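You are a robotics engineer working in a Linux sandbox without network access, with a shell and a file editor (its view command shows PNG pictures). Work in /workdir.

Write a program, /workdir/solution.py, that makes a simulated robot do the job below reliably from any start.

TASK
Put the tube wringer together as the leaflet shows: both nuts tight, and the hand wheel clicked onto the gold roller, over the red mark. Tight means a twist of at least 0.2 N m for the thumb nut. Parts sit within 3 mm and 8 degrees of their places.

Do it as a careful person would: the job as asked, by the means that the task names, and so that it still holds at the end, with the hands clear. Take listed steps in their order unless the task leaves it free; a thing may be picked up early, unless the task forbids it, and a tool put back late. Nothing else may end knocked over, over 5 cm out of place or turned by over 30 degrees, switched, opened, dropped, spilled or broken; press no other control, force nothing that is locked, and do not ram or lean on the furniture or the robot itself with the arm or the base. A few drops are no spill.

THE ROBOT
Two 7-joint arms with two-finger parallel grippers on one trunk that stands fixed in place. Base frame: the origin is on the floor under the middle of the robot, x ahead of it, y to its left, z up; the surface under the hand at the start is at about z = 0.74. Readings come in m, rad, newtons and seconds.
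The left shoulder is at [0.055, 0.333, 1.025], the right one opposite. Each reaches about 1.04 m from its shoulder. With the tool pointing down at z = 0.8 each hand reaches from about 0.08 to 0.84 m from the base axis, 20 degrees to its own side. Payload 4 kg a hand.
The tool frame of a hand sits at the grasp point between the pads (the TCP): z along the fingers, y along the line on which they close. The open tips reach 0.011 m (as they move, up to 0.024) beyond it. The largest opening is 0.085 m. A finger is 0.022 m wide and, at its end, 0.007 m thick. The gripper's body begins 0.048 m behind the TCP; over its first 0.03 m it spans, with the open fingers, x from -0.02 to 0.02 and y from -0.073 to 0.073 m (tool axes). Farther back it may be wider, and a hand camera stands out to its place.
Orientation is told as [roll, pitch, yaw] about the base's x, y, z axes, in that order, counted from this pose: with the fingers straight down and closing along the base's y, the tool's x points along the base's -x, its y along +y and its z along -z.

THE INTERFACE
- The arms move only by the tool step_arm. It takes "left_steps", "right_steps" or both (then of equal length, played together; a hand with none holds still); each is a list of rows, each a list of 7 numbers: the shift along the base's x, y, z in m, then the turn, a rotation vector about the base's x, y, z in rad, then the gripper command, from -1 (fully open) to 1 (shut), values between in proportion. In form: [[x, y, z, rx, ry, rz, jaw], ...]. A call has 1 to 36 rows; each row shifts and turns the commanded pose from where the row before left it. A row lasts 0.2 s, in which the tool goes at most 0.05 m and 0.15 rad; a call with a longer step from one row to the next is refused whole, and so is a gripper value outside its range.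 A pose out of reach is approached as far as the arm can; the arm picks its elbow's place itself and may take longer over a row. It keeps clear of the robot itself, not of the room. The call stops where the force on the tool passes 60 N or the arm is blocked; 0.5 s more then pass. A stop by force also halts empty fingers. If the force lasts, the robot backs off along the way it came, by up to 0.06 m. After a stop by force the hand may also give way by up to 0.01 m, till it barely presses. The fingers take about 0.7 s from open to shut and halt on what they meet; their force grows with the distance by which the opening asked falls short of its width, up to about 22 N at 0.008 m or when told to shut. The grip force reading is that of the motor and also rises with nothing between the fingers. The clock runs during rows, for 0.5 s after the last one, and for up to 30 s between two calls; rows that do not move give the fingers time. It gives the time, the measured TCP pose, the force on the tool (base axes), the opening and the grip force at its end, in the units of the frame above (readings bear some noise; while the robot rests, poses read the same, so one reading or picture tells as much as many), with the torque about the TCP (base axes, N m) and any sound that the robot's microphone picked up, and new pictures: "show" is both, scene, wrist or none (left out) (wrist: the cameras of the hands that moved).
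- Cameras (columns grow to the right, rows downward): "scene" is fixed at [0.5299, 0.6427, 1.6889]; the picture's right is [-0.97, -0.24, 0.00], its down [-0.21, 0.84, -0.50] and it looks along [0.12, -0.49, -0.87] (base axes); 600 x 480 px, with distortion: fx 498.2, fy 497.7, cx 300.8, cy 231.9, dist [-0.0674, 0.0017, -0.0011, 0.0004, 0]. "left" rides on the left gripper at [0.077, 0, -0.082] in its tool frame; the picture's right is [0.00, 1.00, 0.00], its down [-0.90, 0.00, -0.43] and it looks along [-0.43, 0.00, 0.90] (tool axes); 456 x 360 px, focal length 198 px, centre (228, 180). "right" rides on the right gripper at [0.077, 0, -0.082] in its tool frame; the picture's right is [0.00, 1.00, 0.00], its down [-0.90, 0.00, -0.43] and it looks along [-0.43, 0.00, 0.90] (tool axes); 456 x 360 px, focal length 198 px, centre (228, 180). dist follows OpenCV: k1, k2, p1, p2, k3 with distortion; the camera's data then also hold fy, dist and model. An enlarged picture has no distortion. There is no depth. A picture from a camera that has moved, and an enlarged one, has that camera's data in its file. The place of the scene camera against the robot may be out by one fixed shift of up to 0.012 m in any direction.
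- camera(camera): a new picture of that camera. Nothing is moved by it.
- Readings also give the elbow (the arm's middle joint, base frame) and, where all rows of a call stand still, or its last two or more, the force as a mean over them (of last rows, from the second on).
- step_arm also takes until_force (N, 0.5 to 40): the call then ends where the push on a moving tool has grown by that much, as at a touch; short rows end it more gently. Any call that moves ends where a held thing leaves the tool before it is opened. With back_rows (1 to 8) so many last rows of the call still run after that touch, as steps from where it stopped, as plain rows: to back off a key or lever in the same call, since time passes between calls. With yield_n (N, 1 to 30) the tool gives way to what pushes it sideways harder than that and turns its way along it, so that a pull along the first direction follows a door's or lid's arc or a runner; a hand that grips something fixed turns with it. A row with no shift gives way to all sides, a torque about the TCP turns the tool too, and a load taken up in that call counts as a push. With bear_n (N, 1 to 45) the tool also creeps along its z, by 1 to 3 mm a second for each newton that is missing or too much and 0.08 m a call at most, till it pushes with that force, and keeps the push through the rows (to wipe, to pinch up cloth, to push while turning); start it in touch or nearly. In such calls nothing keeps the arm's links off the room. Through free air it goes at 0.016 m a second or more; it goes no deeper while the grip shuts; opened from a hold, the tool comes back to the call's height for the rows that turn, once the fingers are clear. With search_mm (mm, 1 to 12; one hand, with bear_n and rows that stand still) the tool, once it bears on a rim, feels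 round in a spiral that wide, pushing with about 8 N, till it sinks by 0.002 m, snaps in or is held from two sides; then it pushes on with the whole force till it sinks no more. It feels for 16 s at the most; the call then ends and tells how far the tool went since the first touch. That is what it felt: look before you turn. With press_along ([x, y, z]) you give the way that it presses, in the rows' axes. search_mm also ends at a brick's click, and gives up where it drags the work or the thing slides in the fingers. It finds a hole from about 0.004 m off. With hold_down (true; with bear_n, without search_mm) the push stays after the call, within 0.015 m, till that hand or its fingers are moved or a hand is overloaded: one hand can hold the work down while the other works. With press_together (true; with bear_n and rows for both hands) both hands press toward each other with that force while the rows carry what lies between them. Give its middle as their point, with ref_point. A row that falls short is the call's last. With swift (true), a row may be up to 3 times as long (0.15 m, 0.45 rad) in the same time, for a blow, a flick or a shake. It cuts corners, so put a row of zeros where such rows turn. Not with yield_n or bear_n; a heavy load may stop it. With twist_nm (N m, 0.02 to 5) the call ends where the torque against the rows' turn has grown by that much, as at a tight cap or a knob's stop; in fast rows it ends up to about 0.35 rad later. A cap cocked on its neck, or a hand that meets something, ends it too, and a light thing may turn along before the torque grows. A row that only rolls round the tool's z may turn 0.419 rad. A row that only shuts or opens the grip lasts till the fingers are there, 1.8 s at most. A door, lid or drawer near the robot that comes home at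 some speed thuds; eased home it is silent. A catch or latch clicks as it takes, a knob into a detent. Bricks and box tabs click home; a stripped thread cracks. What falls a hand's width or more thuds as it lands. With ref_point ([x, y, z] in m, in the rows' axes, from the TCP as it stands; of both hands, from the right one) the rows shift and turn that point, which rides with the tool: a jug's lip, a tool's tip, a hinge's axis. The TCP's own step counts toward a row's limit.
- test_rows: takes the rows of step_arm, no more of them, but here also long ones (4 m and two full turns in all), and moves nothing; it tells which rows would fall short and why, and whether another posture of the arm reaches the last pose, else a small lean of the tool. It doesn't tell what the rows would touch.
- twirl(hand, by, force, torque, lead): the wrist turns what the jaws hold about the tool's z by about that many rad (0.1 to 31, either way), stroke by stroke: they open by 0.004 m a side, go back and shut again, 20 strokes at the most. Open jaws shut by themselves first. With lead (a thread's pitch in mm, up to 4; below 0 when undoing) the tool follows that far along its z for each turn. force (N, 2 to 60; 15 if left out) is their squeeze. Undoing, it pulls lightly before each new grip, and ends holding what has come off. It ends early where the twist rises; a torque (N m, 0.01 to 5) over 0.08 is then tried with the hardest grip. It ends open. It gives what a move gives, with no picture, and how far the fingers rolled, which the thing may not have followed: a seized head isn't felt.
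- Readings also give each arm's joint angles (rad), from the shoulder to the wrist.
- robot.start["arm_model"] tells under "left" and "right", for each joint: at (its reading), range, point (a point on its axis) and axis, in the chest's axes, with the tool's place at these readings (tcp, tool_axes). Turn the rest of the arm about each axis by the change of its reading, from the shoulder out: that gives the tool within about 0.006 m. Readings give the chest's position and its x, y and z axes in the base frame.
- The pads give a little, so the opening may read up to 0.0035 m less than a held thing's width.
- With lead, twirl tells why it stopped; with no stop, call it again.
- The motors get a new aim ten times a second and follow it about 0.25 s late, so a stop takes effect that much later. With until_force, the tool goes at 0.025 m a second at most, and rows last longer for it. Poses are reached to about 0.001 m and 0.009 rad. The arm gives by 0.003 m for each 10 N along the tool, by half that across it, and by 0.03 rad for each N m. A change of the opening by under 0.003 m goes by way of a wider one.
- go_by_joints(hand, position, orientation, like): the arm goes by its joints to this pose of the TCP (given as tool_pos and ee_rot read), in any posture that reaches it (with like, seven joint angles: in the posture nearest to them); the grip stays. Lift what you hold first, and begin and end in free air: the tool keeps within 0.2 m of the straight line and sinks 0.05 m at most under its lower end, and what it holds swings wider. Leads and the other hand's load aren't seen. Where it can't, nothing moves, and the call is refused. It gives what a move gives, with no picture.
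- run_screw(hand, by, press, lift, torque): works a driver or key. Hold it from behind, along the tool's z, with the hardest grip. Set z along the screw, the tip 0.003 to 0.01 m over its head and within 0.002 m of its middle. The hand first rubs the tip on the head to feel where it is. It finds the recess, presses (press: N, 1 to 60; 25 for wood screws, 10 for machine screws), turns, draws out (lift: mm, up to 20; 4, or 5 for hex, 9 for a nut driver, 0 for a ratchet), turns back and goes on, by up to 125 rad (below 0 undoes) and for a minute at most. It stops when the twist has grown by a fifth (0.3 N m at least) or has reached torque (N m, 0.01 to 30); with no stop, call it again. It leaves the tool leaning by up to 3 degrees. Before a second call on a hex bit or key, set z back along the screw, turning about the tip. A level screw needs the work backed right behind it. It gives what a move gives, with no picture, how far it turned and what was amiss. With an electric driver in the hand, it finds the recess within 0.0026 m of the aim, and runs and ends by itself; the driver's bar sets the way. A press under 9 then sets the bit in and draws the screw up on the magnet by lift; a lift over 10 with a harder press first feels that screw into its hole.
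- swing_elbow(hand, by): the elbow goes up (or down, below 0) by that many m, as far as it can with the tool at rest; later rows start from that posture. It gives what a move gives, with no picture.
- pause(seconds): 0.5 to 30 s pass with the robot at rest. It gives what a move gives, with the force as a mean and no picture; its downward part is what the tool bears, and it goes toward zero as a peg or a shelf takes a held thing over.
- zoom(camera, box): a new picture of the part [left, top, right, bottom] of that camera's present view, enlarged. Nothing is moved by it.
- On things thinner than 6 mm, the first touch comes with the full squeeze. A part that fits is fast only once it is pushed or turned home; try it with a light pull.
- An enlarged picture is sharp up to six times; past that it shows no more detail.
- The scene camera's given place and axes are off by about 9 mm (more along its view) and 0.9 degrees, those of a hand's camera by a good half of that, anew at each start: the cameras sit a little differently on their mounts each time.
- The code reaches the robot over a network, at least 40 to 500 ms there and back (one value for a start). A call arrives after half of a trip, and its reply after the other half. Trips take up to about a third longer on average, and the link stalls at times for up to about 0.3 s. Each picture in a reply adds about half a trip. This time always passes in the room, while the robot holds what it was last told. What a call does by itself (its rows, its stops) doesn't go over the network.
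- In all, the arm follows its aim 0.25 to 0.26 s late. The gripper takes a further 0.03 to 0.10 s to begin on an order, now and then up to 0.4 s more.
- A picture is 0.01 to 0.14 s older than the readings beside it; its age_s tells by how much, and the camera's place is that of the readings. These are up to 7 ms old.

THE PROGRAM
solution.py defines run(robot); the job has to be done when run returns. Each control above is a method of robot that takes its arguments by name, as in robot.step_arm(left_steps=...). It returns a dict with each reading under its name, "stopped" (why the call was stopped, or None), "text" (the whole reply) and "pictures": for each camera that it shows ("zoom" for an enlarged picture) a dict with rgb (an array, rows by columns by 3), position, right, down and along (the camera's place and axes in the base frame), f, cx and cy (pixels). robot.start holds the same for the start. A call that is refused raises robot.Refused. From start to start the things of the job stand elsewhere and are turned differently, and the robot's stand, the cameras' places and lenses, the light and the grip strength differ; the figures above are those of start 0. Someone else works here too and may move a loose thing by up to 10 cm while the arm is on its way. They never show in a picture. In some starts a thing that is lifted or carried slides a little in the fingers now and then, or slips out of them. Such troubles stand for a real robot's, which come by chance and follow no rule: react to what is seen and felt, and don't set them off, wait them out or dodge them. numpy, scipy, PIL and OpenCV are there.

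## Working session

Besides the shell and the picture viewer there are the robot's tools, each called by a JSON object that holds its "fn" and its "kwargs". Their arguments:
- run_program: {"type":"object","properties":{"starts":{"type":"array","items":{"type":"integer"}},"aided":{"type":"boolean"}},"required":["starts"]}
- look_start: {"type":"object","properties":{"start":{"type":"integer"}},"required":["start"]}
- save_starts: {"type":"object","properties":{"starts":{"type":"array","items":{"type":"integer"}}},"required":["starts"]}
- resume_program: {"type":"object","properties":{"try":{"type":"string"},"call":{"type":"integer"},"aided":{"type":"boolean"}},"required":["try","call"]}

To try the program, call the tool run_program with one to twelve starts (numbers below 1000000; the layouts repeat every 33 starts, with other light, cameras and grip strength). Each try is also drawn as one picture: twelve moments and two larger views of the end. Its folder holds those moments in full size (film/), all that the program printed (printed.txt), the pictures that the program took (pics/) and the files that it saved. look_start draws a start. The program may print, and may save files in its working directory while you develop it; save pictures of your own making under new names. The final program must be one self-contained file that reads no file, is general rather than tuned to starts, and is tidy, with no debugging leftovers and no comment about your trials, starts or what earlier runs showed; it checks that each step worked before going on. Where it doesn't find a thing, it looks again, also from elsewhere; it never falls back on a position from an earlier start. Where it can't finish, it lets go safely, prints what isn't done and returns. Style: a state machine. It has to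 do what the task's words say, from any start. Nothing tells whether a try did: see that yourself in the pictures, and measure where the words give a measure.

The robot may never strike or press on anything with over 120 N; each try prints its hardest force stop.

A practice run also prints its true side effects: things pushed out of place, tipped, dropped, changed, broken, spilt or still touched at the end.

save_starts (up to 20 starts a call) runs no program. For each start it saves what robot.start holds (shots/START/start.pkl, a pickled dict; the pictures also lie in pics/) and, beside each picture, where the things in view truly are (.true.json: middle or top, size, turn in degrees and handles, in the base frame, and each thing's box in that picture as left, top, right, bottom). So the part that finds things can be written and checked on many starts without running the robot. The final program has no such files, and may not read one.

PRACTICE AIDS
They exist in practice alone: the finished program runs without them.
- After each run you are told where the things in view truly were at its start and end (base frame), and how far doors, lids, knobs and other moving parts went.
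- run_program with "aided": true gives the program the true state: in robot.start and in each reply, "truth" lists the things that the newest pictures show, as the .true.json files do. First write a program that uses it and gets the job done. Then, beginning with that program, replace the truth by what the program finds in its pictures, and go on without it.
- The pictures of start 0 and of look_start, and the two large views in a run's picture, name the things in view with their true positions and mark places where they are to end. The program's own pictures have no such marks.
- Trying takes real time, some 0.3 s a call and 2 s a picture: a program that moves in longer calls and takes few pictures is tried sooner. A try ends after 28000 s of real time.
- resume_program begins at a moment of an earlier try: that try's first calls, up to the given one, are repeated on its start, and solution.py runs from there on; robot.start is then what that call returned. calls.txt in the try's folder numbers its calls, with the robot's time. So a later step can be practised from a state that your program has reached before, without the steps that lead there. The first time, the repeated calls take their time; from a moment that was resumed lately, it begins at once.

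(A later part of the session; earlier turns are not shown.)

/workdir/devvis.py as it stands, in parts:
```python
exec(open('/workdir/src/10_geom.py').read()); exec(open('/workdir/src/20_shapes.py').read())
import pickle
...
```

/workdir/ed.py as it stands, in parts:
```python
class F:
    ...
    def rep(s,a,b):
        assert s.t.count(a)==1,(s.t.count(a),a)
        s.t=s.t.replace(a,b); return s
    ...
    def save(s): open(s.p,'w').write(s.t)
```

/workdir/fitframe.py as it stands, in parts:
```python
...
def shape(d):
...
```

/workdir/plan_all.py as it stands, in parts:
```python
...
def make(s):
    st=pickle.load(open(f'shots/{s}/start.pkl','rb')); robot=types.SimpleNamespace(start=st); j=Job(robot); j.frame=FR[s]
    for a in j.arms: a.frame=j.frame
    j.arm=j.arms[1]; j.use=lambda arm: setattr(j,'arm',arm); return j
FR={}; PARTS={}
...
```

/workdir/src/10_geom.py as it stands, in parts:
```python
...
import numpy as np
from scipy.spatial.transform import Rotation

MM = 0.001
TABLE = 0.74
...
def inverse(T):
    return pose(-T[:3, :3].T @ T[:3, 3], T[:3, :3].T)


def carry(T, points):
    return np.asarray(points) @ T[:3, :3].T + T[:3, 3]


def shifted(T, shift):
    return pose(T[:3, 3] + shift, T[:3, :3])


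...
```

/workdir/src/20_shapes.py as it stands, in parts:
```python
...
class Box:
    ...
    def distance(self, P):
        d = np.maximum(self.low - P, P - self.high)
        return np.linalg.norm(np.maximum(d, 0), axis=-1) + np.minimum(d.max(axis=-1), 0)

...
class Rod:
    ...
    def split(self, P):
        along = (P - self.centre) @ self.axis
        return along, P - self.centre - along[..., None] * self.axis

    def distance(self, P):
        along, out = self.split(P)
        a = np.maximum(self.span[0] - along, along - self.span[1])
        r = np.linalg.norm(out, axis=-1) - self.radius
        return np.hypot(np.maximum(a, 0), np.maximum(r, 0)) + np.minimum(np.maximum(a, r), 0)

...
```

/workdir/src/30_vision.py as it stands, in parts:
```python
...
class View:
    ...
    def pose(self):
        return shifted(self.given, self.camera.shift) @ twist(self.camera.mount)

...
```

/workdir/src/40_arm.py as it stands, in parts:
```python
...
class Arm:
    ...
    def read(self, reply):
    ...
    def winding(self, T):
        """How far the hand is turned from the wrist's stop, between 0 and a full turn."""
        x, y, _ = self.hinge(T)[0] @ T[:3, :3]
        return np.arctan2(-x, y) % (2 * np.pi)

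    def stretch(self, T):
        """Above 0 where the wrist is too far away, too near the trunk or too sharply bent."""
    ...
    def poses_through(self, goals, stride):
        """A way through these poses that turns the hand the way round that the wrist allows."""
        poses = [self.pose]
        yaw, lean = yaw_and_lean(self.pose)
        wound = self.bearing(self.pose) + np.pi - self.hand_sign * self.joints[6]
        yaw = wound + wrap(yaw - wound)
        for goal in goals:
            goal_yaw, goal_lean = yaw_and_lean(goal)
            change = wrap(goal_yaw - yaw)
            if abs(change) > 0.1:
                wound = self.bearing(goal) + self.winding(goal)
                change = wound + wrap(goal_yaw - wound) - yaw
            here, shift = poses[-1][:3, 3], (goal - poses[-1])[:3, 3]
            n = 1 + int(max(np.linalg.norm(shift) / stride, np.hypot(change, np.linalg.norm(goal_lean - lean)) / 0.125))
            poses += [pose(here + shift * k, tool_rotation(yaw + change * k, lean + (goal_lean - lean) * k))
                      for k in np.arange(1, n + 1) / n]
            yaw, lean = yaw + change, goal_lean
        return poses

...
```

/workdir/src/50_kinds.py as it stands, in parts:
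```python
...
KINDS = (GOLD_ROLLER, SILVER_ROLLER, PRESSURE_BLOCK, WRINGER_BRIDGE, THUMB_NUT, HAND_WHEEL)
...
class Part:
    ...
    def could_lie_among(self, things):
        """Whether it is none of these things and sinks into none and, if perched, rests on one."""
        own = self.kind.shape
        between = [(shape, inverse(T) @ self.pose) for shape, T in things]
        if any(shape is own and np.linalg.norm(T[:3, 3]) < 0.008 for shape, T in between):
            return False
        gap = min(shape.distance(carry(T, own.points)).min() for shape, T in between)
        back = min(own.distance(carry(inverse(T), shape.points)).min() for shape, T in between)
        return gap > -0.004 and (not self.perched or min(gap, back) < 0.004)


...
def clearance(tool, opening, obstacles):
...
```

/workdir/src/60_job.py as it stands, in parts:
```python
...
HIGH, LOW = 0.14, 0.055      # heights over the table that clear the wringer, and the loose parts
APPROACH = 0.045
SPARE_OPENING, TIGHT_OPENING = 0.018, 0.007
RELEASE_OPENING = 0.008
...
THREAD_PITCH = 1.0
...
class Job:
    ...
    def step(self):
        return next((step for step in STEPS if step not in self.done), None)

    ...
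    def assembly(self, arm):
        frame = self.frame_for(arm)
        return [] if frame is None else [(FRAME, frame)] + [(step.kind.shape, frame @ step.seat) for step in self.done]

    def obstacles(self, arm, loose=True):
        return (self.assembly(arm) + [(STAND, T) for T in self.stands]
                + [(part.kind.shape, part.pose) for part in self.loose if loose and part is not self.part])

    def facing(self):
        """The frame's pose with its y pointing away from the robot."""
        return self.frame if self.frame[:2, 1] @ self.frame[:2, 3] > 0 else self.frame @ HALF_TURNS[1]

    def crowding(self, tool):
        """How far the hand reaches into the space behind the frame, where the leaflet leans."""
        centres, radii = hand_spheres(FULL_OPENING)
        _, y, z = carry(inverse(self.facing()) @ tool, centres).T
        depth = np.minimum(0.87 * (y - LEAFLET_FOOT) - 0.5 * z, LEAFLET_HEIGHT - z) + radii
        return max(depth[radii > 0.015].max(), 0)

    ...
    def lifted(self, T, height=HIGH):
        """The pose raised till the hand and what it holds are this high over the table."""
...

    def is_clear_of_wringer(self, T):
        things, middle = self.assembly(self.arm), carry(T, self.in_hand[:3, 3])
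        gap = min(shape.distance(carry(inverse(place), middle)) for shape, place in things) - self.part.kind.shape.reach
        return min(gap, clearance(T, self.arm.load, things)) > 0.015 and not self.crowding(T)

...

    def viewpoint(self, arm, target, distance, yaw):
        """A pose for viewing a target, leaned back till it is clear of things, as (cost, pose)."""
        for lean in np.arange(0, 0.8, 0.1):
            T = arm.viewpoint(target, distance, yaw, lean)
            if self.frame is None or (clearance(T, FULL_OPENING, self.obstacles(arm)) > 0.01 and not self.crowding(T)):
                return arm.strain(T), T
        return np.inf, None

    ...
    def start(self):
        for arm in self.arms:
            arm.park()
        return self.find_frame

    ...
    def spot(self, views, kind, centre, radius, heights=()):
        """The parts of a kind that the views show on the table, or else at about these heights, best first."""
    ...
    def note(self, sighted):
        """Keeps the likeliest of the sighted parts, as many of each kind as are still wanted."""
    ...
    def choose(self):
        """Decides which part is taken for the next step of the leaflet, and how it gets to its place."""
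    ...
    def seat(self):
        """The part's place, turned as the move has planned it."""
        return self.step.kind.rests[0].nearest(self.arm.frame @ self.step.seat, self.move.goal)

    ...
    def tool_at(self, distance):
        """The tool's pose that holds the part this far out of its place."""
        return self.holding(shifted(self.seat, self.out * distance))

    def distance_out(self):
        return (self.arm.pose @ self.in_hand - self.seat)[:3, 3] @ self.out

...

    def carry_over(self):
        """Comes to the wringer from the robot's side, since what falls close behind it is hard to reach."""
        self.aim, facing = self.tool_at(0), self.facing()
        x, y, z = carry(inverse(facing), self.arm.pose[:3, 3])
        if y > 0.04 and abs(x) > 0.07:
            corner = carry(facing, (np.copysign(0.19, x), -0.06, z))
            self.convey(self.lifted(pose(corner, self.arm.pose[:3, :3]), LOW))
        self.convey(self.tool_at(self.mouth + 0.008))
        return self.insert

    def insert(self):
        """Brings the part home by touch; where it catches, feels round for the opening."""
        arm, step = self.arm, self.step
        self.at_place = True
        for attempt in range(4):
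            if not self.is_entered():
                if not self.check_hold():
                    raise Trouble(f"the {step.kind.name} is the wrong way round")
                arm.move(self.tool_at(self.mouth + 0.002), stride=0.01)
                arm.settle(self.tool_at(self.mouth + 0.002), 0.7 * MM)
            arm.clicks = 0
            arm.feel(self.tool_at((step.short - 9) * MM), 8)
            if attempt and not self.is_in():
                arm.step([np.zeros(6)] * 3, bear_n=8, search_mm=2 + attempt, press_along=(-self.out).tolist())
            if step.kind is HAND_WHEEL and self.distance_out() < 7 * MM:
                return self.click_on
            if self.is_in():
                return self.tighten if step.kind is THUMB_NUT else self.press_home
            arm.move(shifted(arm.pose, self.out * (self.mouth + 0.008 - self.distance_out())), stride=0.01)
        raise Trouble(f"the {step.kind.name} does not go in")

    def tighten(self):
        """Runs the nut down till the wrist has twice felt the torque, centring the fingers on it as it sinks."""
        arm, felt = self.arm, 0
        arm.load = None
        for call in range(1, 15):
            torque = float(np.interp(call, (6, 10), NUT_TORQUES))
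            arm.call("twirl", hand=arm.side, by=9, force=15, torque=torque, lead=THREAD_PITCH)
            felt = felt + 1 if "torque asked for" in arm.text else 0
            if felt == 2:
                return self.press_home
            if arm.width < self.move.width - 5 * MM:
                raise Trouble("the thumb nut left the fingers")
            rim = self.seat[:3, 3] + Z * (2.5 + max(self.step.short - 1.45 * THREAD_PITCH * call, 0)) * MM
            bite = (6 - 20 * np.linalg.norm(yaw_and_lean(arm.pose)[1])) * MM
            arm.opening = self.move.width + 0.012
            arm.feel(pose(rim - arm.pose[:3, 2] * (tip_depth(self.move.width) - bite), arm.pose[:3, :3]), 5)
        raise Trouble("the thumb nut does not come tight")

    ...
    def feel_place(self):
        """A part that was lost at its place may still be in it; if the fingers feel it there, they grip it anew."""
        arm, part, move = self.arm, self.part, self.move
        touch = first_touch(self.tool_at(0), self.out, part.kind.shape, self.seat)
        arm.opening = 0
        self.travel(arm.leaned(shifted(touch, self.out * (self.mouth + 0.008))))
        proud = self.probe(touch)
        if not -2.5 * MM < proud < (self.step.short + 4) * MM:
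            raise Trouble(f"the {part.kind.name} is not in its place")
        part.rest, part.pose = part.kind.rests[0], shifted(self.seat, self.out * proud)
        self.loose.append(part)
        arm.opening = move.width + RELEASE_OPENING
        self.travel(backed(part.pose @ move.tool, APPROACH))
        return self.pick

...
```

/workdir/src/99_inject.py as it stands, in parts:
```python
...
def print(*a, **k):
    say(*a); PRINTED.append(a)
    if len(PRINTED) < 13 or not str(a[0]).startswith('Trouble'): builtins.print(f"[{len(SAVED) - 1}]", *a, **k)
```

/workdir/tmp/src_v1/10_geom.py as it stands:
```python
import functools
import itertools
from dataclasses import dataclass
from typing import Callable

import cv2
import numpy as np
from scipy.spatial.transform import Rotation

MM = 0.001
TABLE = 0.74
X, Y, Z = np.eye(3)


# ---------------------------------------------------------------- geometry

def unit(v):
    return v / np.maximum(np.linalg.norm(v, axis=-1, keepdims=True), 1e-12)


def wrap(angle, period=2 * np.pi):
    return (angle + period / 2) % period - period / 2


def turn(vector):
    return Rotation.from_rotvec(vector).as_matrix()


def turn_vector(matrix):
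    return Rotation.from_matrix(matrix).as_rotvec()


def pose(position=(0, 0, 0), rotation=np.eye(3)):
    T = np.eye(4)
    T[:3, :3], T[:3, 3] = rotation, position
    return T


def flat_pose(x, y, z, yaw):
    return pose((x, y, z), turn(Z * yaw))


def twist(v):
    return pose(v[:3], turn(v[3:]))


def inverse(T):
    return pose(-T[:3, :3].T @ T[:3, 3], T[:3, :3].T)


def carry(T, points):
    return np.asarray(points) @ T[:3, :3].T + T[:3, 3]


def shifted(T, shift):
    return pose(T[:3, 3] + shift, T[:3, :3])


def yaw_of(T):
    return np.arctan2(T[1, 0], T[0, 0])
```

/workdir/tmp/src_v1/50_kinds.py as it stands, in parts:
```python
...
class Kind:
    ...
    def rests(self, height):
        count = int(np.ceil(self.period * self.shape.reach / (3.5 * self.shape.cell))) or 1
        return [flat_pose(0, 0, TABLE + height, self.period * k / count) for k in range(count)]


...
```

```bash
cd /workdir && export OMP_NUM_THREADS=1 OPENBLAS_NUM_THREADS=1 && cp -r src tmp/src_v7 && python3 - <<'E'
from ed import F
import re
s=open('src/60_job.py').read()
a=s.index('    def is_clear_of_wringer'); b=s.index('    def viewpoint')
s=s[:a]+'''    def is_clear(self, T):
        """Whether the hand and the part in it keep well away from the wringer and the leaflet at this pose."""
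        things, held = self.assembly(self.arm), (self.part.kind.shape, T @ self.in_hand)
        return (not self.crowding(T) and clearance(T, self.arm.load, things) > 0.015
                and all(min(gap_between(held, thing), gap_between(thing, held)) > 0.015 for thing in things))

    def convey(self, *goals):
        """Carries the part gently through these poses, as low as the wringer allows, so that it can't fall far."""
        way = self.arm.poses_through([self.lifted(T, LOW) for T in goals], 0.02)
        heights = [next((h for h in np.arange(LOW, HIGH, 0.01) if self.is_clear(self.lifted(T, h))), HIGH) for T in way]
        self.arm.move(*(self.lifted(T, max(heights[max(k - 1, 0):k + 2])) for k, T in enumerate(way)), stride=0.022)
        self.arm.move(goals[-1], stride=0.02)

'''+s[b:]
a=s.index('    def carry_over'); b=s.index('    def insert')
s=s[:a]+'''    def carry_over(self):
        """Brings the part in from the robot's side, since what falls close behind the wringer is hard to reach."""
        self.aim, facing = self.tool_at(0), self.facing()
        goal = self.tool_at(self.mouth + 0.008)
        (x, y, z), (goal_x, _, _) = carry(inverse(facing), [self.arm.pose[:3, 3], goal[:3, 3]])
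        corners = [goal_x] if y < -0.06 else [np.copysign(0.19, x), goal_x] if abs(x) > 0.07 else []
        self.convey(*(pose(carry(facing, (corner, -0.1, z)), goal[:3, :3]) for corner in corners), goal)
        return self.insert

'''+s[b:]
open('src/60_job.py','w').write(s)
f=F('60_job.py')
f.rep('''        arm, felt = self.arm, 0
''','''        arm, felt, short = self.arm, 0, min(self.distance_out() / MM + 1, self.step.short)
''').rep("max(self.step.short - 1.45 * THREAD_PITCH * call, 0)","max(short - 1.45 * THREAD_PITCH * call, 0)")
f.rep("if not -2.5 * MM < proud < (self.step.short + 4) * MM:","if not -2.5 * MM < proud < self.mouth - 2 * MM:").save()
F('40_arm.py').rep("if abs(change) > 0.1:","if abs(change) > 0.15:").save()
F('50_kinds.py').rep('''        own = self.kind.shape
        between = [(shape, inverse(T) @ self.pose) for shape, T in things]
        if any(shape is own and np.linalg.norm(T[:3, 3]) < 0.008 for shape, T in between):
            return False
        gap = min(shape.distance(carry(T, own.points)).min() for shape, T in between)
        back = min(own.distance(carry(inverse(T), shape.points)).min() for shape, T in between)
        return gap > -0.004 and (not self.perched or min(gap, back) < 0.004)
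''','''        if any(shape is self.kind.shape and np.linalg.norm((T - self.pose)[:3, 3]) < 0.008 for shape, T in things):
            return False
        own = self.kind.shape, self.pose
        gap, back = min(gap_between(own, thing) for thing in things), min(gap_between(thing, own) for thing in things)
        return gap > -0.004 and (not self.perched or min(gap, back) < 0.004)


def gap_between(thing, other):
    """From the edges of one (shape, pose) to the surface of another."""
    return other[0].distance(carry(inverse(other[1]) @ thing[1], thing[0].points)).min()
''').save()
E
cat > t31.py <<'E'
from plan_all import *
def one(s):
    j=make(s); j.loose=[Part(KINDS[k],KINDS[k].rests[0],T) for k,T in PARTS[s]]; j.note(list(j.loose)); out=f'{s:2d} '; cpu=0
    while j.step:
        for k in range(5):
            try: j.choose()
            except Trouble as e: out+=' FAIL'; break
            m=j.move
            if not m.spot: break
            j.part.rest,j.part.pose=m.spot.rest,m.goal
        a=m.arm; a.load=m.width; j.in_hand=inverse(m.tool); a.pose=shifted(m.start@m.tool,0.02*Z); P=[]
        a.joints=a.joints.copy(); a.joints[6]=(np.pi-a.winding(a.pose))*a.hand_sign
        def move(*goals,stride):
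            Q=a.poses_through(goals,stride); P.extend(Q[1:]); a.pose=Q[-1]; a.joints[6]=(np.pi-a.winding(a.pose))*a.hand_sign
        a.move=move; t=time.time(); j.carry_over(); cpu=max(cpu,time.time()-t)
        W=np.array([a.winding(T) for T in P]); z=np.array([T[2,3]-TABLE for T in P]); st=max(a.stretch(T) for T in P)
        gap=min(clearance(T,a.load,j.obstacles(a)) for T in P)
        out+=f" {j.step.kind.name.split()[-1][:2]}{len(P)}:{z.max()*1000:.0f}/{(z>0.11).sum()}"+(f' ST{st*1000:.0f}' if st>0 else '')+(f' SP{np.pi-abs(W-np.pi).max():.2f}' if abs(W-np.pi).max()>2.7 else '')+(' JUMP' if abs(np.diff(W)).max()>0.3 else '')+(f' G{gap*1000:.0f}' if gap<0.008 else '')
        a.load=None
        if j.part in j.loose: j.loose.remove(j.part)
        j.done.append(j.step)
    return out+' %.1fs'%cpu
with mp.Pool(2) as P:
    for o in P.map(one,sorted(FR),1): print(o)
E
time python3 t31.py
```

```text
 0  ro27:165/9 ro30:164/9 bl26:177/10 G8 bl36:178/10 G7 br51:171/10 nu24:162/9 nu17:163/9 wh24:89/0 0.2s
 1  ro29:165/9 ro32:165/9 bl37:177/10 G8 bl23:177/10 G8 br27:171/10 nu17:162/11 nu21:162/16 wh28:89/0 0.1s
 2  ro29:165/9 ro31:165/9 bl21:177/10 G8 bl16:179/11 G7 br32:171/10 nu18:162/9 nu24:162/10 wh25:89/0 0.1s
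 3  ro39:165/9 ro26:165/9 bl25:177/10 G8 bl22:177/10 G8 br38:171/10 nu17:162/12 nu14:162/8 wh22:89/0 0.2s
 4  ro27:165/9 ro29:165/9 bl20:177/10 G8 bl36:177/10 G8 br30:171/10 nu45:162/9 nu56:162/10 wh25:89/0 0.2s
 5  ro26:165/9 ro29:165/9 bl36:177/10 G8 bl38:178/10 G7 br38:172/9 nu24:162/9 nu25:162/10 wh25:89/0 0.1s
 6  ro25:165/9 ro27:165/9 bl32:177/10 G8 bl38:177/10 G8 br39:171/10 nu14:162/10 nu24:162/13 wh24:89/0 0.2s
 7  ro29:165/9 ro33:165/9 bl21:177/10 G8 bl39:178/10 G7 br35:171/10 nu31:162/8 nu40:162/10 wh29:89/0 0.1s
 8  ro28:165/9 ro30:165/9 bl26:177/10 G8 bl24:177/17 G8 br53:171/10 nu17:162/9 nu29:162/10 wh26:89/0 0.2s
 9  ro22:165/9 ro27:165/9 bl21:177/10 G8 bl35:178/10 G8 br19:171/10 nu32:162/9 nu41:163/9 wh23:89/0 0.1s
10  ro29:165/9 ro52:165/9 bl30:177/10 G8 bl40:178/10 G7 br47:171/23 nu32:162/9 nu24:162/10 wh26:89/0 0.2s
11  ro27:165/9 ro30:165/9 bl27:177/10 G8 bl24:177/10 G8 br35:171/10 nu31:162/9 nu18:162/12 wh25:89/0 0.1s
12  ro28:165/9 ro27:165/9 bl15:179/10 bl43:180/10 G6 br27:171/10 nu17:162/9 nu39:162/10 wh23:89/0 0.1s
13  ro22:165/9 ro24:165/9 bl17:177/10 G8 bl31:177/10 G8 br51:171/10 nu16:162/9 nu13:162/10 wh20:89/0 0.2s
14  ro31:165/9 ro32:165/9 bl17:177/10 G8 bl34:178/10 G8 br36:170/10 nu24:162/9 nu26:162/14 wh26:89/0 0.1s
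15  ro29:165/9 ro43:165/9 bl15:178/10 G8 bl22:177/10 G8 br40:172/10 nu24:162/9 nu40:162/10 wh28:89/0 0.2s
16  ro27:165/9 ro30:165/9 bl18:177/10 G8 bl16:178/10 G8 br40:171/10 nu22:162/9 nu13:163/9 wh25:89/0 0.2s
17  ro28:165/9 ro31:165/9 bl20:177/10 G8 bl20:177/10 G8 br41:171/10 nu24:162/9 nu25:162/10 wh27:89/0 0.2s
18  ro28:165/9 ro50:165/9 bl24:177/10 G8 bl20:177/10 G8 br33:172/10 nu45:162/9 nu27:162/14 wh25:89/0 0.1s
19  ro29:165/9 ro49:165/9 bl29:177/10 G8 bl28:179/10 G7 br34:172/10 nu31:162/9 nu25:162/10 wh28:89/0 0.1s
real	0m42.524s
user	1m21.588s
sys	0m0.086s
```

```bash
cd /workdir && export OMP_NUM_THREADS=1 OPENBLAS_NUM_THREADS=1 && python3 - <<'E'
s=open('src/60_job.py').read()
a=s.index('    def is_clear(self'); b=s.index('    def viewpoint')
s=s[:a]+'''    def passing_height(self, T):
        """The least height at which the hand and the part in it are clear of the wringer and the leaflet."""
        things = self.assembly(self.arm)
        for height in np.arange(LOW, HIGH, 0.005):
            tool = self.lifted(T, height)
            held = self.part.kind.shape, tool @ self.in_hand
            gaps = [gap_between(*pair) for thing in things for pair in ((held, thing), (thing, held))]
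            if min(*gaps, clearance(tool, self.arm.load, things)) > PASSING_GAP and not self.crowding(tool):
                return height
        return HIGH

    def convey(self, *goals):
        """Carries the part gently through these poses, as low as the wringer allows, so that it can't fall far."""
        way = self.arm.poses_through([self.lifted(T, LOW) for T in goals], 0.01)
        heights = maximum_filter1d([self.passing_height(T) for T in way], 7)
        way = [self.lifted(T, height) for T, height in zip(way, heights)]
        self.arm.move(*way[:-1:2], way[-1], stride=0.022)
        self.arm.move(goals[-1], stride=0.02)

'''+s[b:]
a=s.index('    def carry_over'); b=s.index('    def insert')
s=s[:a]+'''    def detour(self):
        """Points that lead round the robot's side of the wringer to the end at which the part belongs.

        What falls on the wringer bounces far, and what falls close behind it is hard to reach.
        """
        facing = self.facing()
        (x, y, z), (seat_x, seat_y, _) = carry(inverse(facing), [self.arm.pose[:3, 3], self.seat[:3, 3]])
        end = np.sign(seat_x) * (abs(seat_x) > 0.02)
        if abs(x) < 0.07 and y > -0.06:
            return []
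        corners = [(0.15 * end, seat_y)] if end else []
        if x * end < 0.07:
            corners.insert(0, (0.13 * end, -0.1))
            if y > -0.06:
                corners.insert(0, (np.copysign(0.19, x), -0.1))
        return [carry(facing, (*corner, z)) for corner in corners]

    def carry_over(self):
        self.aim, goal = self.tool_at(0), self.tool_at(self.mouth + 0.008)
        self.convey(*(pose(point, goal[:3, :3]) for point in self.detour()), goal)
        return self.insert

'''+s[b:]
s=s.replace("APPROACH = 0.045\n","APPROACH, PASSING_GAP = 0.045, 0.006\n")
open('src/60_job.py','w').write(s)
s=open('src/10_geom.py').read().replace("from scipy.spatial","from scipy.ndimage import maximum_filter1d\nfrom scipy.spatial"); open('src/10_geom.py','w').write(s)
s=open('src/40_arm.py').read().replace("if abs(change) > 0.15:","if abs(change) > 0.3:"); open('src/40_arm.py','w').write(s)
s=open('t31.py').read().replace("gap=min(clearance(T,a.load,j.obstacles(a)) for T in P)","""Q=[pose(A[:3,3]*(1-k)+B[:3,3]*k,A[:3,:3]) for A,B in zip(P,P[1:]) for k in (0,.25,.5,.75)]; gap=min(min(clearance(T,a.load,j.obstacles(a)),*(gap_between((j.part.kind.shape,T@j.in_hand),th) for th in j.obstacles(a))) for T in Q[4:])""").replace("gap<0.008","gap<0.0055")
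open('t31.py','w').write(s)
E
time python3 t31.py
```

```text
 0  ro26:145/8 ro28:144/7 bl14:147/7 bl42:143/7 br50:161/9 nu23:152/7 nu18:153/7 wh15:89/0 0.4s
 1  ro27:145/8 ro30:145/8 bl42:147/6 bl27:147/6 br25:161/9 nu23:152/15 nu19:152/14 wh17:89/0 0.4s
 2  ro28:145/8 ro29:145/8 bl26:148/6 bl15:169/10 br33:161/9 nu21:152/6 nu29:152/6 wh13:89/0 0.4s
 3  ro38:145/8 ro24:145/8 bl19:147/7 bl28:147/7 br39:161/9 nu19:152/15 nu13:152/7 wh11:89/0 0.4s
 4  ro27:145/8 ro27:145/8 bl16:147/6 bl48:147/7 br28:161/9 nu48:152/7 nu64:152/7 wh15:89/0 0.4s
 5  ro25:145/8 ro27:145/8 bl41:147/6 bl43:143/6 br37:162/9 nu32:152/7 nu31:152/7 wh14:89/0 0.4s
 6  ro23:145/8 ro26:145/8 bl22:147/6 bl43:147/6 br38:161/9 nu13:152/10 nu26:152/7 wh11:89/0 0.4s
 7  ro28:145/8 ro31:145/8 bl25:147/7 bl50:143/7 br34:161/9 nu19:152/7 nu47:153/7 wh16:89/0 0.4s
 8  ro27:145/8 ro29:145/8 bl24:147/7 bl22:167/14 br52:161/9 nu21:152/6 nu34:152/7 wh13:89/0 0.4s
 9  ro21:145/8 ro26:145/8 bl19:147/7 bl40:148/6 G5 br18:161/9 nu23:152/6 nu50:153/7 wh11:89/0 0.3s
10  ro28:145/8 ro50:145/8 bl20:147/7 bl45:143/6 br43:161/23 nu25:152/6 nu27:152/6 wh14:89/0 0.5s
11  ro26:145/8 ro28:145/8 bl12:147/6 bl27:147/6 br42:161/9 nu25:152/7 nu21:152/14 wh15:89/0 0.4s
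12  ro26:145/8 ro25:145/8 bl12:144/7 bl48:145/6 br26:161/9 nu22:152/6 nu46:153/7 wh13:89/0 0.4s
13  ro21:145/8 ro22:145/8 bl13:142/6 bl36:147/7 br49:161/9 nu16:152/9 nu17:152/12 wh13:89/0 0.4s
14  ro29:145/8 ro30:145/8 bl22:147/6 bl39:148/6 G5 br34:160/9 nu32:152/7 nu34:152/8 wh16:89/0 0.4s
15  ro27:145/8 ro41:145/8 bl20:143/6 bl22:147/6 br38:162/9 nu25:152/7 nu51:152/6 wh17:89/0 0.4s
16  ro25:145/8 ro28:145/7 bl16:147/6 bl20:148/7 G5 br38:161/9 nu25:152/6 nu12:153/8 wh14:89/0 0.4s
17  ro26:145/8 ro29:145/8 bl17:148/7 bl26:147/6 br40:161/9 nu29:152/6 nu31:152/6 wh14:89/0 0.4s
18  ro27:145/8 ro48:145/8 bl27:148/6 bl17:147/7 br32:162/9 nu48:152/7 nu32:152/6 wh14:89/0 0.4s
19  ro27:145/8 ro47:145/8 bl20:147/7 bl34:144/7 br32:162/9 nu23:152/7 nu39:152/6 wh15:89/0 0.4s
real	1m6.346s
user	2m5.999s
sys	0m0.097s
```

```bash
cd /workdir; ls; cat build.sh; wc -l src/*.py
```

```text
appr.py
appr2.py
base.py
bench.py
bench2.py
bench3.py
build.sh
devlib.py
devvis.py
drops.py
dv.py
ed.py
exp.py
fitframe.py
fitparts.py
handchk.py
handchk2.py
mm.py
mont.py
pics
plan_all.py
pmap.py
resume.sh
runs
seg.sh
shots
slid.py
slid2.py
solution.py
src
start0
sun.py
sun2.py
sun3.py
sun4.py
sun5.py
sv.py
sv2.py
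t1.py
t10.py
t11.py
t12.py
t13.py
t14.py
t15.py
t16.py
t17.py
t18.py
t19.py
t2.py
t20.py
t21.py
t22.py
t23.py
t24.py
t25.py
t26.py
t27.py
t28.py
t29.py
t3.py
t30.py
t31.py
t32.py
t4.py
t5.py
t6.py
t7.py
t8.py
t9.py
tmp
tri.py
#!/bin/bash
cd /workdir
cat src/[1-8]*.py > solution.py
if [ "$1" != final ]; then cat src/90_dev.py $1 >> solution.py; fi
python3 -c "import ast;ast.parse(open('solution.py').read())" && date
   68 src/10_geom.py
  130 src/20_shapes.py
   76 src/25_models.py
  203 src/30_vision.py
  218 src/40_arm.py
  194 src/50_kinds.py
   91 src/55_parts.py
  684 src/60_job.py
  136 src/90_dev.py
   13 src/94_sun.py
   24 src/95_nut.py
   17 src/96_retest.py
   44 src/97_drop.py
   17 src/98_fast.py
   21 src/99_inject.py
 1936 total
```

```bash
cd /workdir; cat src/10_geom.py src/20_shapes.py src/25_models.py src/30_vision.py
```

```text
import contextlib
import functools
import itertools
import re
from dataclasses import dataclass, replace
from typing import Callable

import cv2
import numpy as np
from scipy.ndimage import maximum_filter1d
from scipy.spatial.transform import Rotation

MM = 0.001
TABLE = 0.74
X, Y, Z = np.eye(3)


# ---------------------------------------------------------------- geometry

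def unit(v):
    return v / np.maximum(np.linalg.norm(v, axis=-1, keepdims=True), 1e-12)


def wrap(angle, period=2 * np.pi):
    return (angle + period / 2) % period - period / 2


def turn(vector):
    return Rotation.from_rotvec(vector).as_matrix()


def turn_vector(matrix):
    return Rotation.from_matrix(matrix).as_rotvec()


def pose(position=(0, 0, 0), rotation=np.eye(3)):
    T = np.eye(4)
    T[:3, :3], T[:3, 3] = rotation, position
    return T


def flat_pose(x, y, z, yaw):
    return pose((x, y, z), turn(Z * yaw))


def twist(v):
    return pose(v[:3], turn(v[3:]))


def inverse(T):
    return pose(-T[:3, :3].T @ T[:3, 3], T[:3, :3].T)


def carry(T, points):
    return np.asarray(points) @ T[:3, :3].T + T[:3, 3]


def shifted(T, shift):
    return pose(T[:3, 3] + shift, T[:3, :3])


def yaw_of(T):
    return np.arctan2(T[1, 0], T[0, 0])


def distance_between(A, B):
    """How far two poses are apart, in m; a turn counts by its effect 50 mm away."""
    return max(np.linalg.norm(A[:3, 3] - B[:3, 3]), 0.05 * np.linalg.norm(turn_vector(A[:3, :3] @ B[:3, :3].T)))


# ---------------------------------------------------------------- shapes (sizes in mm)

class Box:
    def __init__(self, x, y, z, drawn=True):
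        self.low, self.high = np.sort(np.array([x, y, z], float), axis=1).T * MM
        self.drawn = drawn

    def distance(self, P):
        d = np.maximum(self.low - P, P - self.high)
        return np.linalg.norm(np.maximum(d, 0), axis=-1) + np.minimum(d.max(axis=-1), 0)

    def hides(self, P, eye, skin):
        ray = eye - P + 1e-12
        a, b = (self.low + skin - P) / ray, (self.high - skin - P) / ray
        return np.maximum(np.minimum(a, b).max(axis=1), 0) < np.minimum(np.maximum(a, b).min(axis=1), 1)

    def corners(self):
        return np.array(list(itertools.product(*zip(self.low, self.high))))

    def edges(self, spacing):
        for k in range(3):
            for u, v in itertools.product((self.low, self.high), repeat=2):
                a = self.low.copy()
                a[k - 1], a[k - 2] = u[k - 1], v[k - 2]
                b = a.copy()
                b[k] = self.high[k]
                yield line(a, b, spacing)


class Rod:
    """A cylinder along one axis of its part."""

    def __init__(self, axis, span, radius, centre=(0, 0, 0), rims=(0, 1), drawn=True):
        self.axis, self.radius, self.centre = axis, radius * MM, np.array(centre, float) * MM
        self.span, self.rims, self.drawn = np.array(span, float) * MM, rims, drawn

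    def split(self, P):
        along = (P - self.centre) @ self.axis
        return along, P - self.centre - along[..., None] * self.axis

    def distance(self, P):
        along, out = self.split(P)
        a = np.maximum(self.span[0] - along, along - self.span[1])
        r = np.linalg.norm(out, axis=-1) - self.radius
        return np.hypot(np.maximum(a, 0), np.maximum(r, 0)) + np.minimum(np.maximum(a, r), 0)

    def hides(self, P, eye, skin):
        (h, p), (eye_h, eye_p) = self.split(P), self.split(eye)
        ray, rise = eye_p - p, eye_h - h + 1e-12
        aa, ab = (ray * ray).sum(1) + 1e-12, (ray * p).sum(1)
        root = ab * ab - aa * ((p * p).sum(1) - (self.radius - skin) ** 2)
        half = np.sqrt(np.maximum(root, 0))
        a, b = (self.span[0] + skin - h) / rise, (self.span[1] - skin - h) / rise
        enter = np.maximum(np.maximum((-ab - half) / aa, np.minimum(a, b)), 0)
        leave = np.minimum(np.minimum((-ab + half) / aa, np.maximum(a, b)), 1)
        return (root > 0) & (enter < leave)

    def corners(self):
        return np.vstack([circle(self.centre + self.axis * end, self.axis, self.radius, 1)[0] for end in self.span])

    def edges(self, spacing):
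        for end in self.rims:
            yield circle(self.centre + self.axis * self.span[end], self.axis, self.radius, spacing)

    def flanks(self, eye, spacing):
        out = self.split(eye)[1]
        cos = min(self.radius / max(np.linalg.norm(out), 1e-9), 1)
        for side in (-1, 1):
            foot = self.centre + self.radius * (
                cos * unit(out) + side * np.sqrt(1 - cos * cos) * np.cross(self.axis, unit(out)))
            yield line(foot + self.axis * self.span[0], foot + self.axis * self.span[1], spacing)


def line(a, b, spacing):
    n = max(1, int(np.linalg.norm(b - a) / spacing + 0.43))
    return a + np.outer((np.arange(n) + 0.5) / n, b - a), np.tile(unit(b - a), (n, 1))


def circle(centre, axis, radius, spacing):
    n = max(12, int(2 * np.pi * radius / spacing))
    angle = np.arange(n) * 2 * np.pi / n
    out = np.outer(np.cos(angle), np.roll(axis, 1)) + np.outer(np.sin(angle), np.roll(axis, 2))
    return centre + radius * out, np.cross(axis, out)


class Shape:
    """Solids, the first of them in the part's own colour, and further edges that show on them.

    circles are (centre, axis, radius), lines are (a, b); cell is the grain of a search for the shape.
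    """

    def __init__(self, solids, circles=(), lines=(), cell=2.0):
        self.solids, self.cell, self.spacing = solids, cell * MM, 0.8 * cell * MM
        edges = []
        for solid in solids:
            for P, T in solid.edges(self.spacing) if solid.drawn else ():
                keep = self.is_corner(P, T) if isinstance(solid, Box) else slice(None)
                edges.append((P[keep], T[keep]))
        edges += [circle(np.array(c) * MM, axis, r * MM, self.spacing) for c, axis, r in circles]
        edges += [line(np.array(a) * MM, np.array(b) * MM, self.spacing) for a, b in lines]
        self.edges = edges
        self.points = np.array([point for P, _ in edges for point in P])
        self.coloured = solids[0].corners()
        self.corners = np.vstack([solid.corners() for solid in solids])
        self.reach = np.linalg.norm(self.corners, axis=1).max()

    def is_corner(self, P, T):
        u, v = np.roll(T[0], 1) * 0.1 * MM, np.roll(T[0], 2) * 0.1 * MM
        return sum(self.distance(P + a * u + b * v) < 0 for a in (-1, 1) for b in (-1, 1)) % 2 == 1

    def distance(self, P):
        return np.min([solid.distance(P) for solid in self.solids], axis=0)

    def hides(self, P, eye, skin=0.05 * MM):
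        return np.any([solid.hides(P, eye, skin) for solid in self.solids], axis=0)

    def all_edges(self, eye):
        edges = list(self.edges)
        for solid in self.solids:
            if isinstance(solid, Rod) and solid.drawn:
                edges += solid.flanks(eye, self.spacing)
        return np.vstack([P for P, _ in edges]), np.vstack([T for _, T in edges])

    def outline(self, eye):
        """Points and directions of the edges that can be seen from the eye."""
        P, T = self.all_edges(eye)
        seen = ~self.hides(P, eye)
        return P[seen], T[seen]


# ---------------------------------------------------------------- the wringer and the gripper
# The frame's axes: x along the rollers toward the red mark, z up from the table.

SIDES = (-1, 1)
POST_X, STUD_Y = 51, 19


def rectangle(x, y, z):
    ring = [(x[0], y[0], z), (x[1], y[0], z), (x[1], y[1], z), (x[0], y[1], z)]
    return list(zip(ring, ring[1:] + ring[:1]))


def frame_shape():
    solids, circles = [Box((-99.6, 99.6), (-44.7, 44.7), (0, 8))], []
    for s in SIDES:
        post, stud = (40.1 * s, 61.9 * s), (POST_X * s, STUD_Y * s, 0)
        solids.append(Box(post, (-26.85, 26.85), (8, 30.4)))
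        for t in SIDES:
            solids += [Box(post, (7.7 * t, 26.85 * t), (30.4, 82)), Box(post, (5.6 * t, 7.7 * t), (30.4, 80))]
            circles.append(((86 * s, 33 * t, 10.8), Z, 3.3))
        solids += [Rod(Z, (82, 96.5), 6.05, stud, rims=(1,)), Rod(Z, (96.5, 115), 2.85, stud, rims=(1,))]
    return Shape(solids, circles, rectangle((70, 98), (-12.2, 12.2), 8.2), cell=3.5)


def roller_shape(long_end):
    collar = [Rod(X, (64.5, 68), 7.9)] if long_end > 70 else []
    return Shape([Rod(X, (-38.6, 38.6), 12.7), Rod(X, (-60.3, long_end), 4.95), *collar])


FRAME = frame_shape()
GOLD = roller_shape(82.3)
SILVER = roller_shape(60.3)
BLOCK = Shape([Box((-7, 7), (-7, 7), (10.3, 14.8)), Box((-7, 7), (-7, 7), (-12.9, 10.3)),
               Box((-5, 5), (-5, 5), (-15, -13), drawn=False)], lines=rectangle((-7, 7), (-7, 7), 10.3), cell=1.0)
BRIDGE = Shape([Box((-64, 64), (-27, 27), (0, 9)), Box((-17.7, 17.7), (-6.6, 6.6), (9, 25))],
               circles=[((POST_X * s, STUD_Y * s, 9), Z, 3.7) for s in SIDES])
NUT = Shape([Rod(Z, (-2.2, 7), 12.25), Rod(Z, (-7, -2.2), 6.3)], circles=[((0, 0, 7), Z, 3.25), ((0, 0, -7), Z, 3.9)],
            cell=1.0)
WHEEL = Shape([Rod(X, (-11, 5), 20.5), Rod(X, (5, 10.7), 18, rims=(1,))], circles=[((-11, 0, 0), X, 5.5)], cell=1.5)


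def greenness(r, g, b):
    return 12 * np.clip((g - r) / (g + r + 20), -0.03, 0.1)


def redness(r, g, b):
    return 4 * (r - g) / (r + g + 20)


def yellowness(r, g, b):
    return 1.5 * np.log(np.maximum(np.minimum(r, g) - b, 0) + 15)


def greyness(r, g, b):
    return -np.log(np.maximum(r - b, 0) + 15)


def blackness(r, g, b):
    """In direct sun a black part looks pale, but is not washed out to white as the wood is."""
    return 0.5 * (greyness(r, g, b) - np.log(r + 15)) - np.maximum(b - 170, 0) / 20


def tip_depth(width):
    """How far the finger tips reach beyond the TCP at this opening."""
    return np.sqrt(0.0572 ** 2 - (width / 2 - 0.005) ** 2) - 0.0323


def gripper_shape(width):
    gap, tip = width / 2 / MM, tip_depth(width) / MM
    solids = [Box((-20, 20), (-58 - 0.36 * gap, 58 + 0.36 * gap), (-78, -48), drawn=False)]
    for s in SIDES:
        solids += [Box((-11, 11), (s * gap, s * (gap + 7.2)), (tip - 38, tip), drawn=False),
                   Box((-19.5, 19.5), (s * gap * 0.8, s * (gap + 30)), (-48, min(tip - 40, -17)), drawn=False)]
    return Shape(solids)


# ---------------------------------------------------------------- seeing

class Camera:
    """Corrections to the given place of a camera: a shift in the room and a twist on its mount."""

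    def __init__(self):
        self.shift = np.zeros(3)
        self.mount = np.zeros(6)


class View:
    """One picture, and the known things (shape, pose) that may hide a part in it."""

    def __init__(self, picture, camera, screens=()):
        self.rgb = np.ascontiguousarray(picture["rgb"])
        self.f, self.centre = picture["f"], np.array([picture["cx"], picture["cy"]]) - 0.5
        if picture.get("dist") is not None:
            K = np.array([[self.f, 0, self.centre[0]], [0, picture["fy"], self.centre[1]], [0, 0, 1]])
            self.rgb = cv2.undistort(self.rgb, K, np.array(picture["dist"], float))
        axes = np.array([picture["right"], picture["down"], picture["along"]]).T
        self.given = pose(picture["position"], Rotation.from_matrix(axes).as_matrix())
        self.camera, self.screens = camera, list(screens)
        self.size = np.array(self.rgb.shape[1::-1])
        self.tones = cv2.GaussianBlur(spread_tones(self.rgb.astype(np.float32)), (0, 0), 0.9)

    @property
    def pose(self):
        return shifted(self.given, self.camera.shift) @ twist(self.camera.mount)

    @property
    def eye(self):
        return self.pose[:3, 3]

    def project(self, P):
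        q = carry(inverse(self.pose), P)
        return self.centre + self.f * q[..., :2] / np.maximum(q[..., 2:], 1e-4)

    def shows(self, P):
        uv = self.project(P)
        seen = ((uv > 3) & (uv < self.size - 4)).all(axis=1)
        for shape, T in self.screens:
            back = inverse(T)
            seen[seen] = ~shape.hides(carry(back, P[seen]), carry(back, self.eye), skin=-0.4 * MM)
        return seen

    def pixel_size(self, point):
        return max(carry(inverse(self.pose), point)[2], 0.02) / self.f


def spread_tones(rgb):
    """Stretches the darkest and the palest tones, so that edges show in deep shade and in sun."""
    return 255 * ((rgb + 4) / 259) ** 0.6 + 1.5 * np.maximum(rgb - 200, 0)


def sample(image, uv):
    uv = uv.astype(np.float32)
    return cv2.remap(image, uv[..., 0], uv[..., 1], cv2.INTER_LINEAR, borderMode=cv2.BORDER_REPLICATE)


def edges_across(view, uv, normal, reach):
    """For each point, the offsets and strengths of the three likeliest edges along its normal."""
    steps = np.arange(-reach - 2, reach + 3)
    track = uv[:, None] + steps[None, :, None] * normal[:, None]
    aside = (normal[:, ::-1] * [-2, 2])[:, None]
    profile = sum(sample(view.tones, track + k * aside) for k in (-1, 0, 1)) / 3
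    slope = np.linalg.norm(profile[:, 2:] - profile[:, :-2], axis=2) / 2
    before, here, after = slope[:, :-2], slope[:, 1:-1], slope[:, 2:]
    peak = (here >= before) & (here > after)
    offset = steps[2:-2] + peak * 0.5 * (before - after) / np.minimum(before - 2 * here + after, -1e-6)
    strength = peak * here ** 2 / (here ** 2 + 16)
    best = np.argsort(-strength * np.exp(-0.5 * (offset / reach) ** 2), axis=1)[:, :3]
    return np.take_along_axis(offset, best, 1), np.take_along_axis(strength, best, 1)


def match_outline(view, shape, T, blur):
    """Edges near the shape's outline, in units of the blur, and how the outline moves with pose and mount."""
    P, D = shape.outline(carry(inverse(T), view.eye))
    seen = view.shows(carry(T, P))
    P, D = P[seen], D[seen]
    uv = view.project(carry(T, P))
    run = view.project(carry(T, P + D * MM)) - uv
    size = view.pixel_size(T[:3, 3])
    long = np.linalg.norm(run, axis=1) > 0.25 * MM / size
    if long.sum() < 8:
        return None
    P, uv, normal = P[long], uv[long], unit(run[long])[:, ::-1] * [-1, 1]
    width = max(blur / size, 1.1)
    offset, strength = edges_across(view, uv, normal, int(2 * width + 3))
    to_camera = inverse(view.pose) @ T
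    q = carry(to_camera, P)
    g = np.column_stack([normal * view.f, -((uv - view.centre) * normal).sum(1)]) / q[:, 2:]
    a = g @ to_camera[:3, :3]
    return offset / width, strength, np.hstack([a, np.cross(P, a), -g, -np.cross(q, g)]) / width


def refine(views, shape, T, spread, blur=2 * MM, calibrate=False):
    """Fits the shape's outline to the edges in the views.

    spread: how far the pose may be off, as three shifts and three turns in the shape's own axes.
    Returns the pose and the share of the outline that lies on edges.
    """
    camera, start, support = views[0].camera, T, 0.0
    stiffness = 1 / np.maximum(np.r_[spread, np.repeat([6 * MM, 0.012], 3) * calibrate], 1e-7) ** 2
    finest = 0.25 * MM
    blurs = np.geomspace(blur, finest, 2 + int(2.5 * np.log(blur / finest)))
    for width in [blur, *blurs, finest]:
        matches = [m for m in (match_outline(view, shape, T, width) for view in views) if m]
        if not matches:
            return start, 0.0
        offset, strength, J = (np.vstack(column) for column in zip(*matches))
        moved = inverse(start) @ T
        drift = np.r_[moved[:3, 3], turn_vector(moved[:3, :3]), camera.mount * calibrate]
        step = np.zeros(12)
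        for _ in range(5):
            weight = strength * np.exp(-0.5 * (offset - (J @ step)[:, None]) ** 2)
            support = weight.max(axis=1).mean()
            weight /= 4 * (weight.sum(axis=1, keepdims=True) + 0.2)
            step = np.linalg.solve((J.T * weight.sum(1)) @ J + np.diag(stiffness),
                                   J.T @ (weight * offset).sum(1) - stiffness * drift)
        T = T @ twist(step[:6])
        if calibrate:
            camera.mount = camera.mount + step[6:]
    return T, support


class Plan:
    """A view laid out on a level plane, as maps of edge directions and of one colour."""

    def __init__(self, view, tint, height, centre, half, cell):
        self.view, self.height, self.cell = view, height, cell
        self.half = int(half / cell)
        self.origin = np.asarray(centre[:2]) - self.half * cell
        n = 2 * self.half + 1
        grid = np.dstack([*np.meshgrid(*(self.origin[:, None] + cell * np.arange(n))), np.full((n, n), height)])
        uv = view.project(grid)
        rough = grid[::4, ::4]
        shown = view.shows(rough.reshape(-1, 3)).reshape(rough.shape[:2]).astype(np.float32)
        self.shown = cv2.resize(shown, None, fx=4, fy=4, interpolation=cv2.INTER_NEAREST)[:n, :n]
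        smooth = max(0.3, 0.4 * cell / view.pixel_size(np.r_[centre[:2], height]))
        tones = sample(cv2.GaussianBlur(view.tones, (0, 0), smooth), uv)
        gx, gy = (cv2.Sobel(tones, cv2.CV_32F, *d) / 8 for d in ((1, 0), (0, 1)))
        xx, yy, xy = (gx * gx).sum(2), (gy * gy).sum(2), (gx * gy).sum(2)
        self.edges = np.dstack([yy - xx, -2 * xy]) * (self.shown / (xx + yy + 40))[..., None]
        self.colour = sample(tint(*cv2.split(cv2.GaussianBlur(view.rgb.astype(np.float32), (0, 0), 0.7))), uv)

    def stencils(self, shape, T, half):
        """What the shape at this pose leaves in the maps: edge directions, and inside against surroundings."""
        eye, n = self.view.eye, 2 * half + 1

        def cells(P):
            P = carry(T, P)
            P = eye + (P - eye) * ((self.height - eye[2]) / (P[:, 2] - eye[2]))[:, None]
            return (P[:, :2] - T[:2, 3]) / self.cell + half

        P, D = shape.outline(carry(inverse(T), eye))
        at = cells(P)
        run = cells(P + D * self.cell) - at
        weight, angle = np.linalg.norm(run, axis=1), 2 * np.arctan2(run[:, 1], run[:, 0])
        col, row = np.clip(np.round(at).astype(int), 0, n - 1).T
        edges, inside = np.zeros((n, n, 2), np.float32), np.zeros((n, n), np.uint8)
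        np.add.at(edges, (row, col), np.c_[np.cos(angle), np.sin(angle)] * (weight / weight.sum())[:, None])
        cv2.fillConvexPoly(inside, cv2.convexHull(np.round(cells(shape.coloured)).astype(np.int32)), 1)
        around = cv2.dilate(inside, np.ones((9, 9), np.uint8)) - cv2.dilate(inside, np.ones((3, 3), np.uint8))
        return edges, (inside / inside.sum() - around / max(around.sum(), 1)).astype(np.float32)


def search(view, shape, tint, rests, centre, radius, most=5):
    """The likeliest poses of a shape near a point, best first, as (score, pose).

    rests: the poses to try, all at one height; only their place on the table is changed.
    """
    height, cell = rests[0][2, 3] + (rests[0][:3, :3] @ shape.coloured.mean(0))[2], shape.cell
    half = int(1.4 * shape.reach / cell) + 6
    tiles = int(np.ceil(radius / (70 * cell)))
    step = int(radius / tiles / cell) + 1
    plan = Plan(view, tint, height, centre, (tiles * step + half + 1) * cell, cell)
    found = []
    for i, j in itertools.product(range(1 - tiles, tiles, 2), repeat=2):
        middle = plan.half + np.array([i, j]) * step
        window = tuple(slice(m - step - half, m + step + half + 1) for m in middle[::-1])
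        shown = plan.shown[window][half:-half, half:-half]
        if not shown.any():
            continue
        scores = []
        for rest in rests:
            edges, inside = plan.stencils(shape, shifted(rest, np.r_[plan.origin + middle * cell, 0]), half)
            scores.append(cv2.matchTemplate(plan.edges[window], edges, cv2.TM_CCORR)
                          + 0.4 * np.tanh(cv2.matchTemplate(plan.colour[window], inside, cv2.TM_CCORR)))
        which, score = np.argmax(scores, axis=0), np.max(scores, axis=0) * shown
        for row, col in np.argwhere((score == cv2.dilate(score, np.ones((9, 9)))) & (score > 0.2)):
            place = plan.origin + (middle - step + [col, row]) * cell
            found.append((float(score[row, col]), shifted(rests[which[row, col]], np.r_[place, 0])))
    return distinct(found, 0.6 * shape.reach)[:most]


def distinct(found, gap):
    kept = []
    for score, T in sorted(found, key=lambda entry: -entry[0]):
        if all(np.linalg.norm(T[:3, 3] - other[:3, 3]) > gap for _, other in kept):
            kept.append((score, T))
    return kept
```

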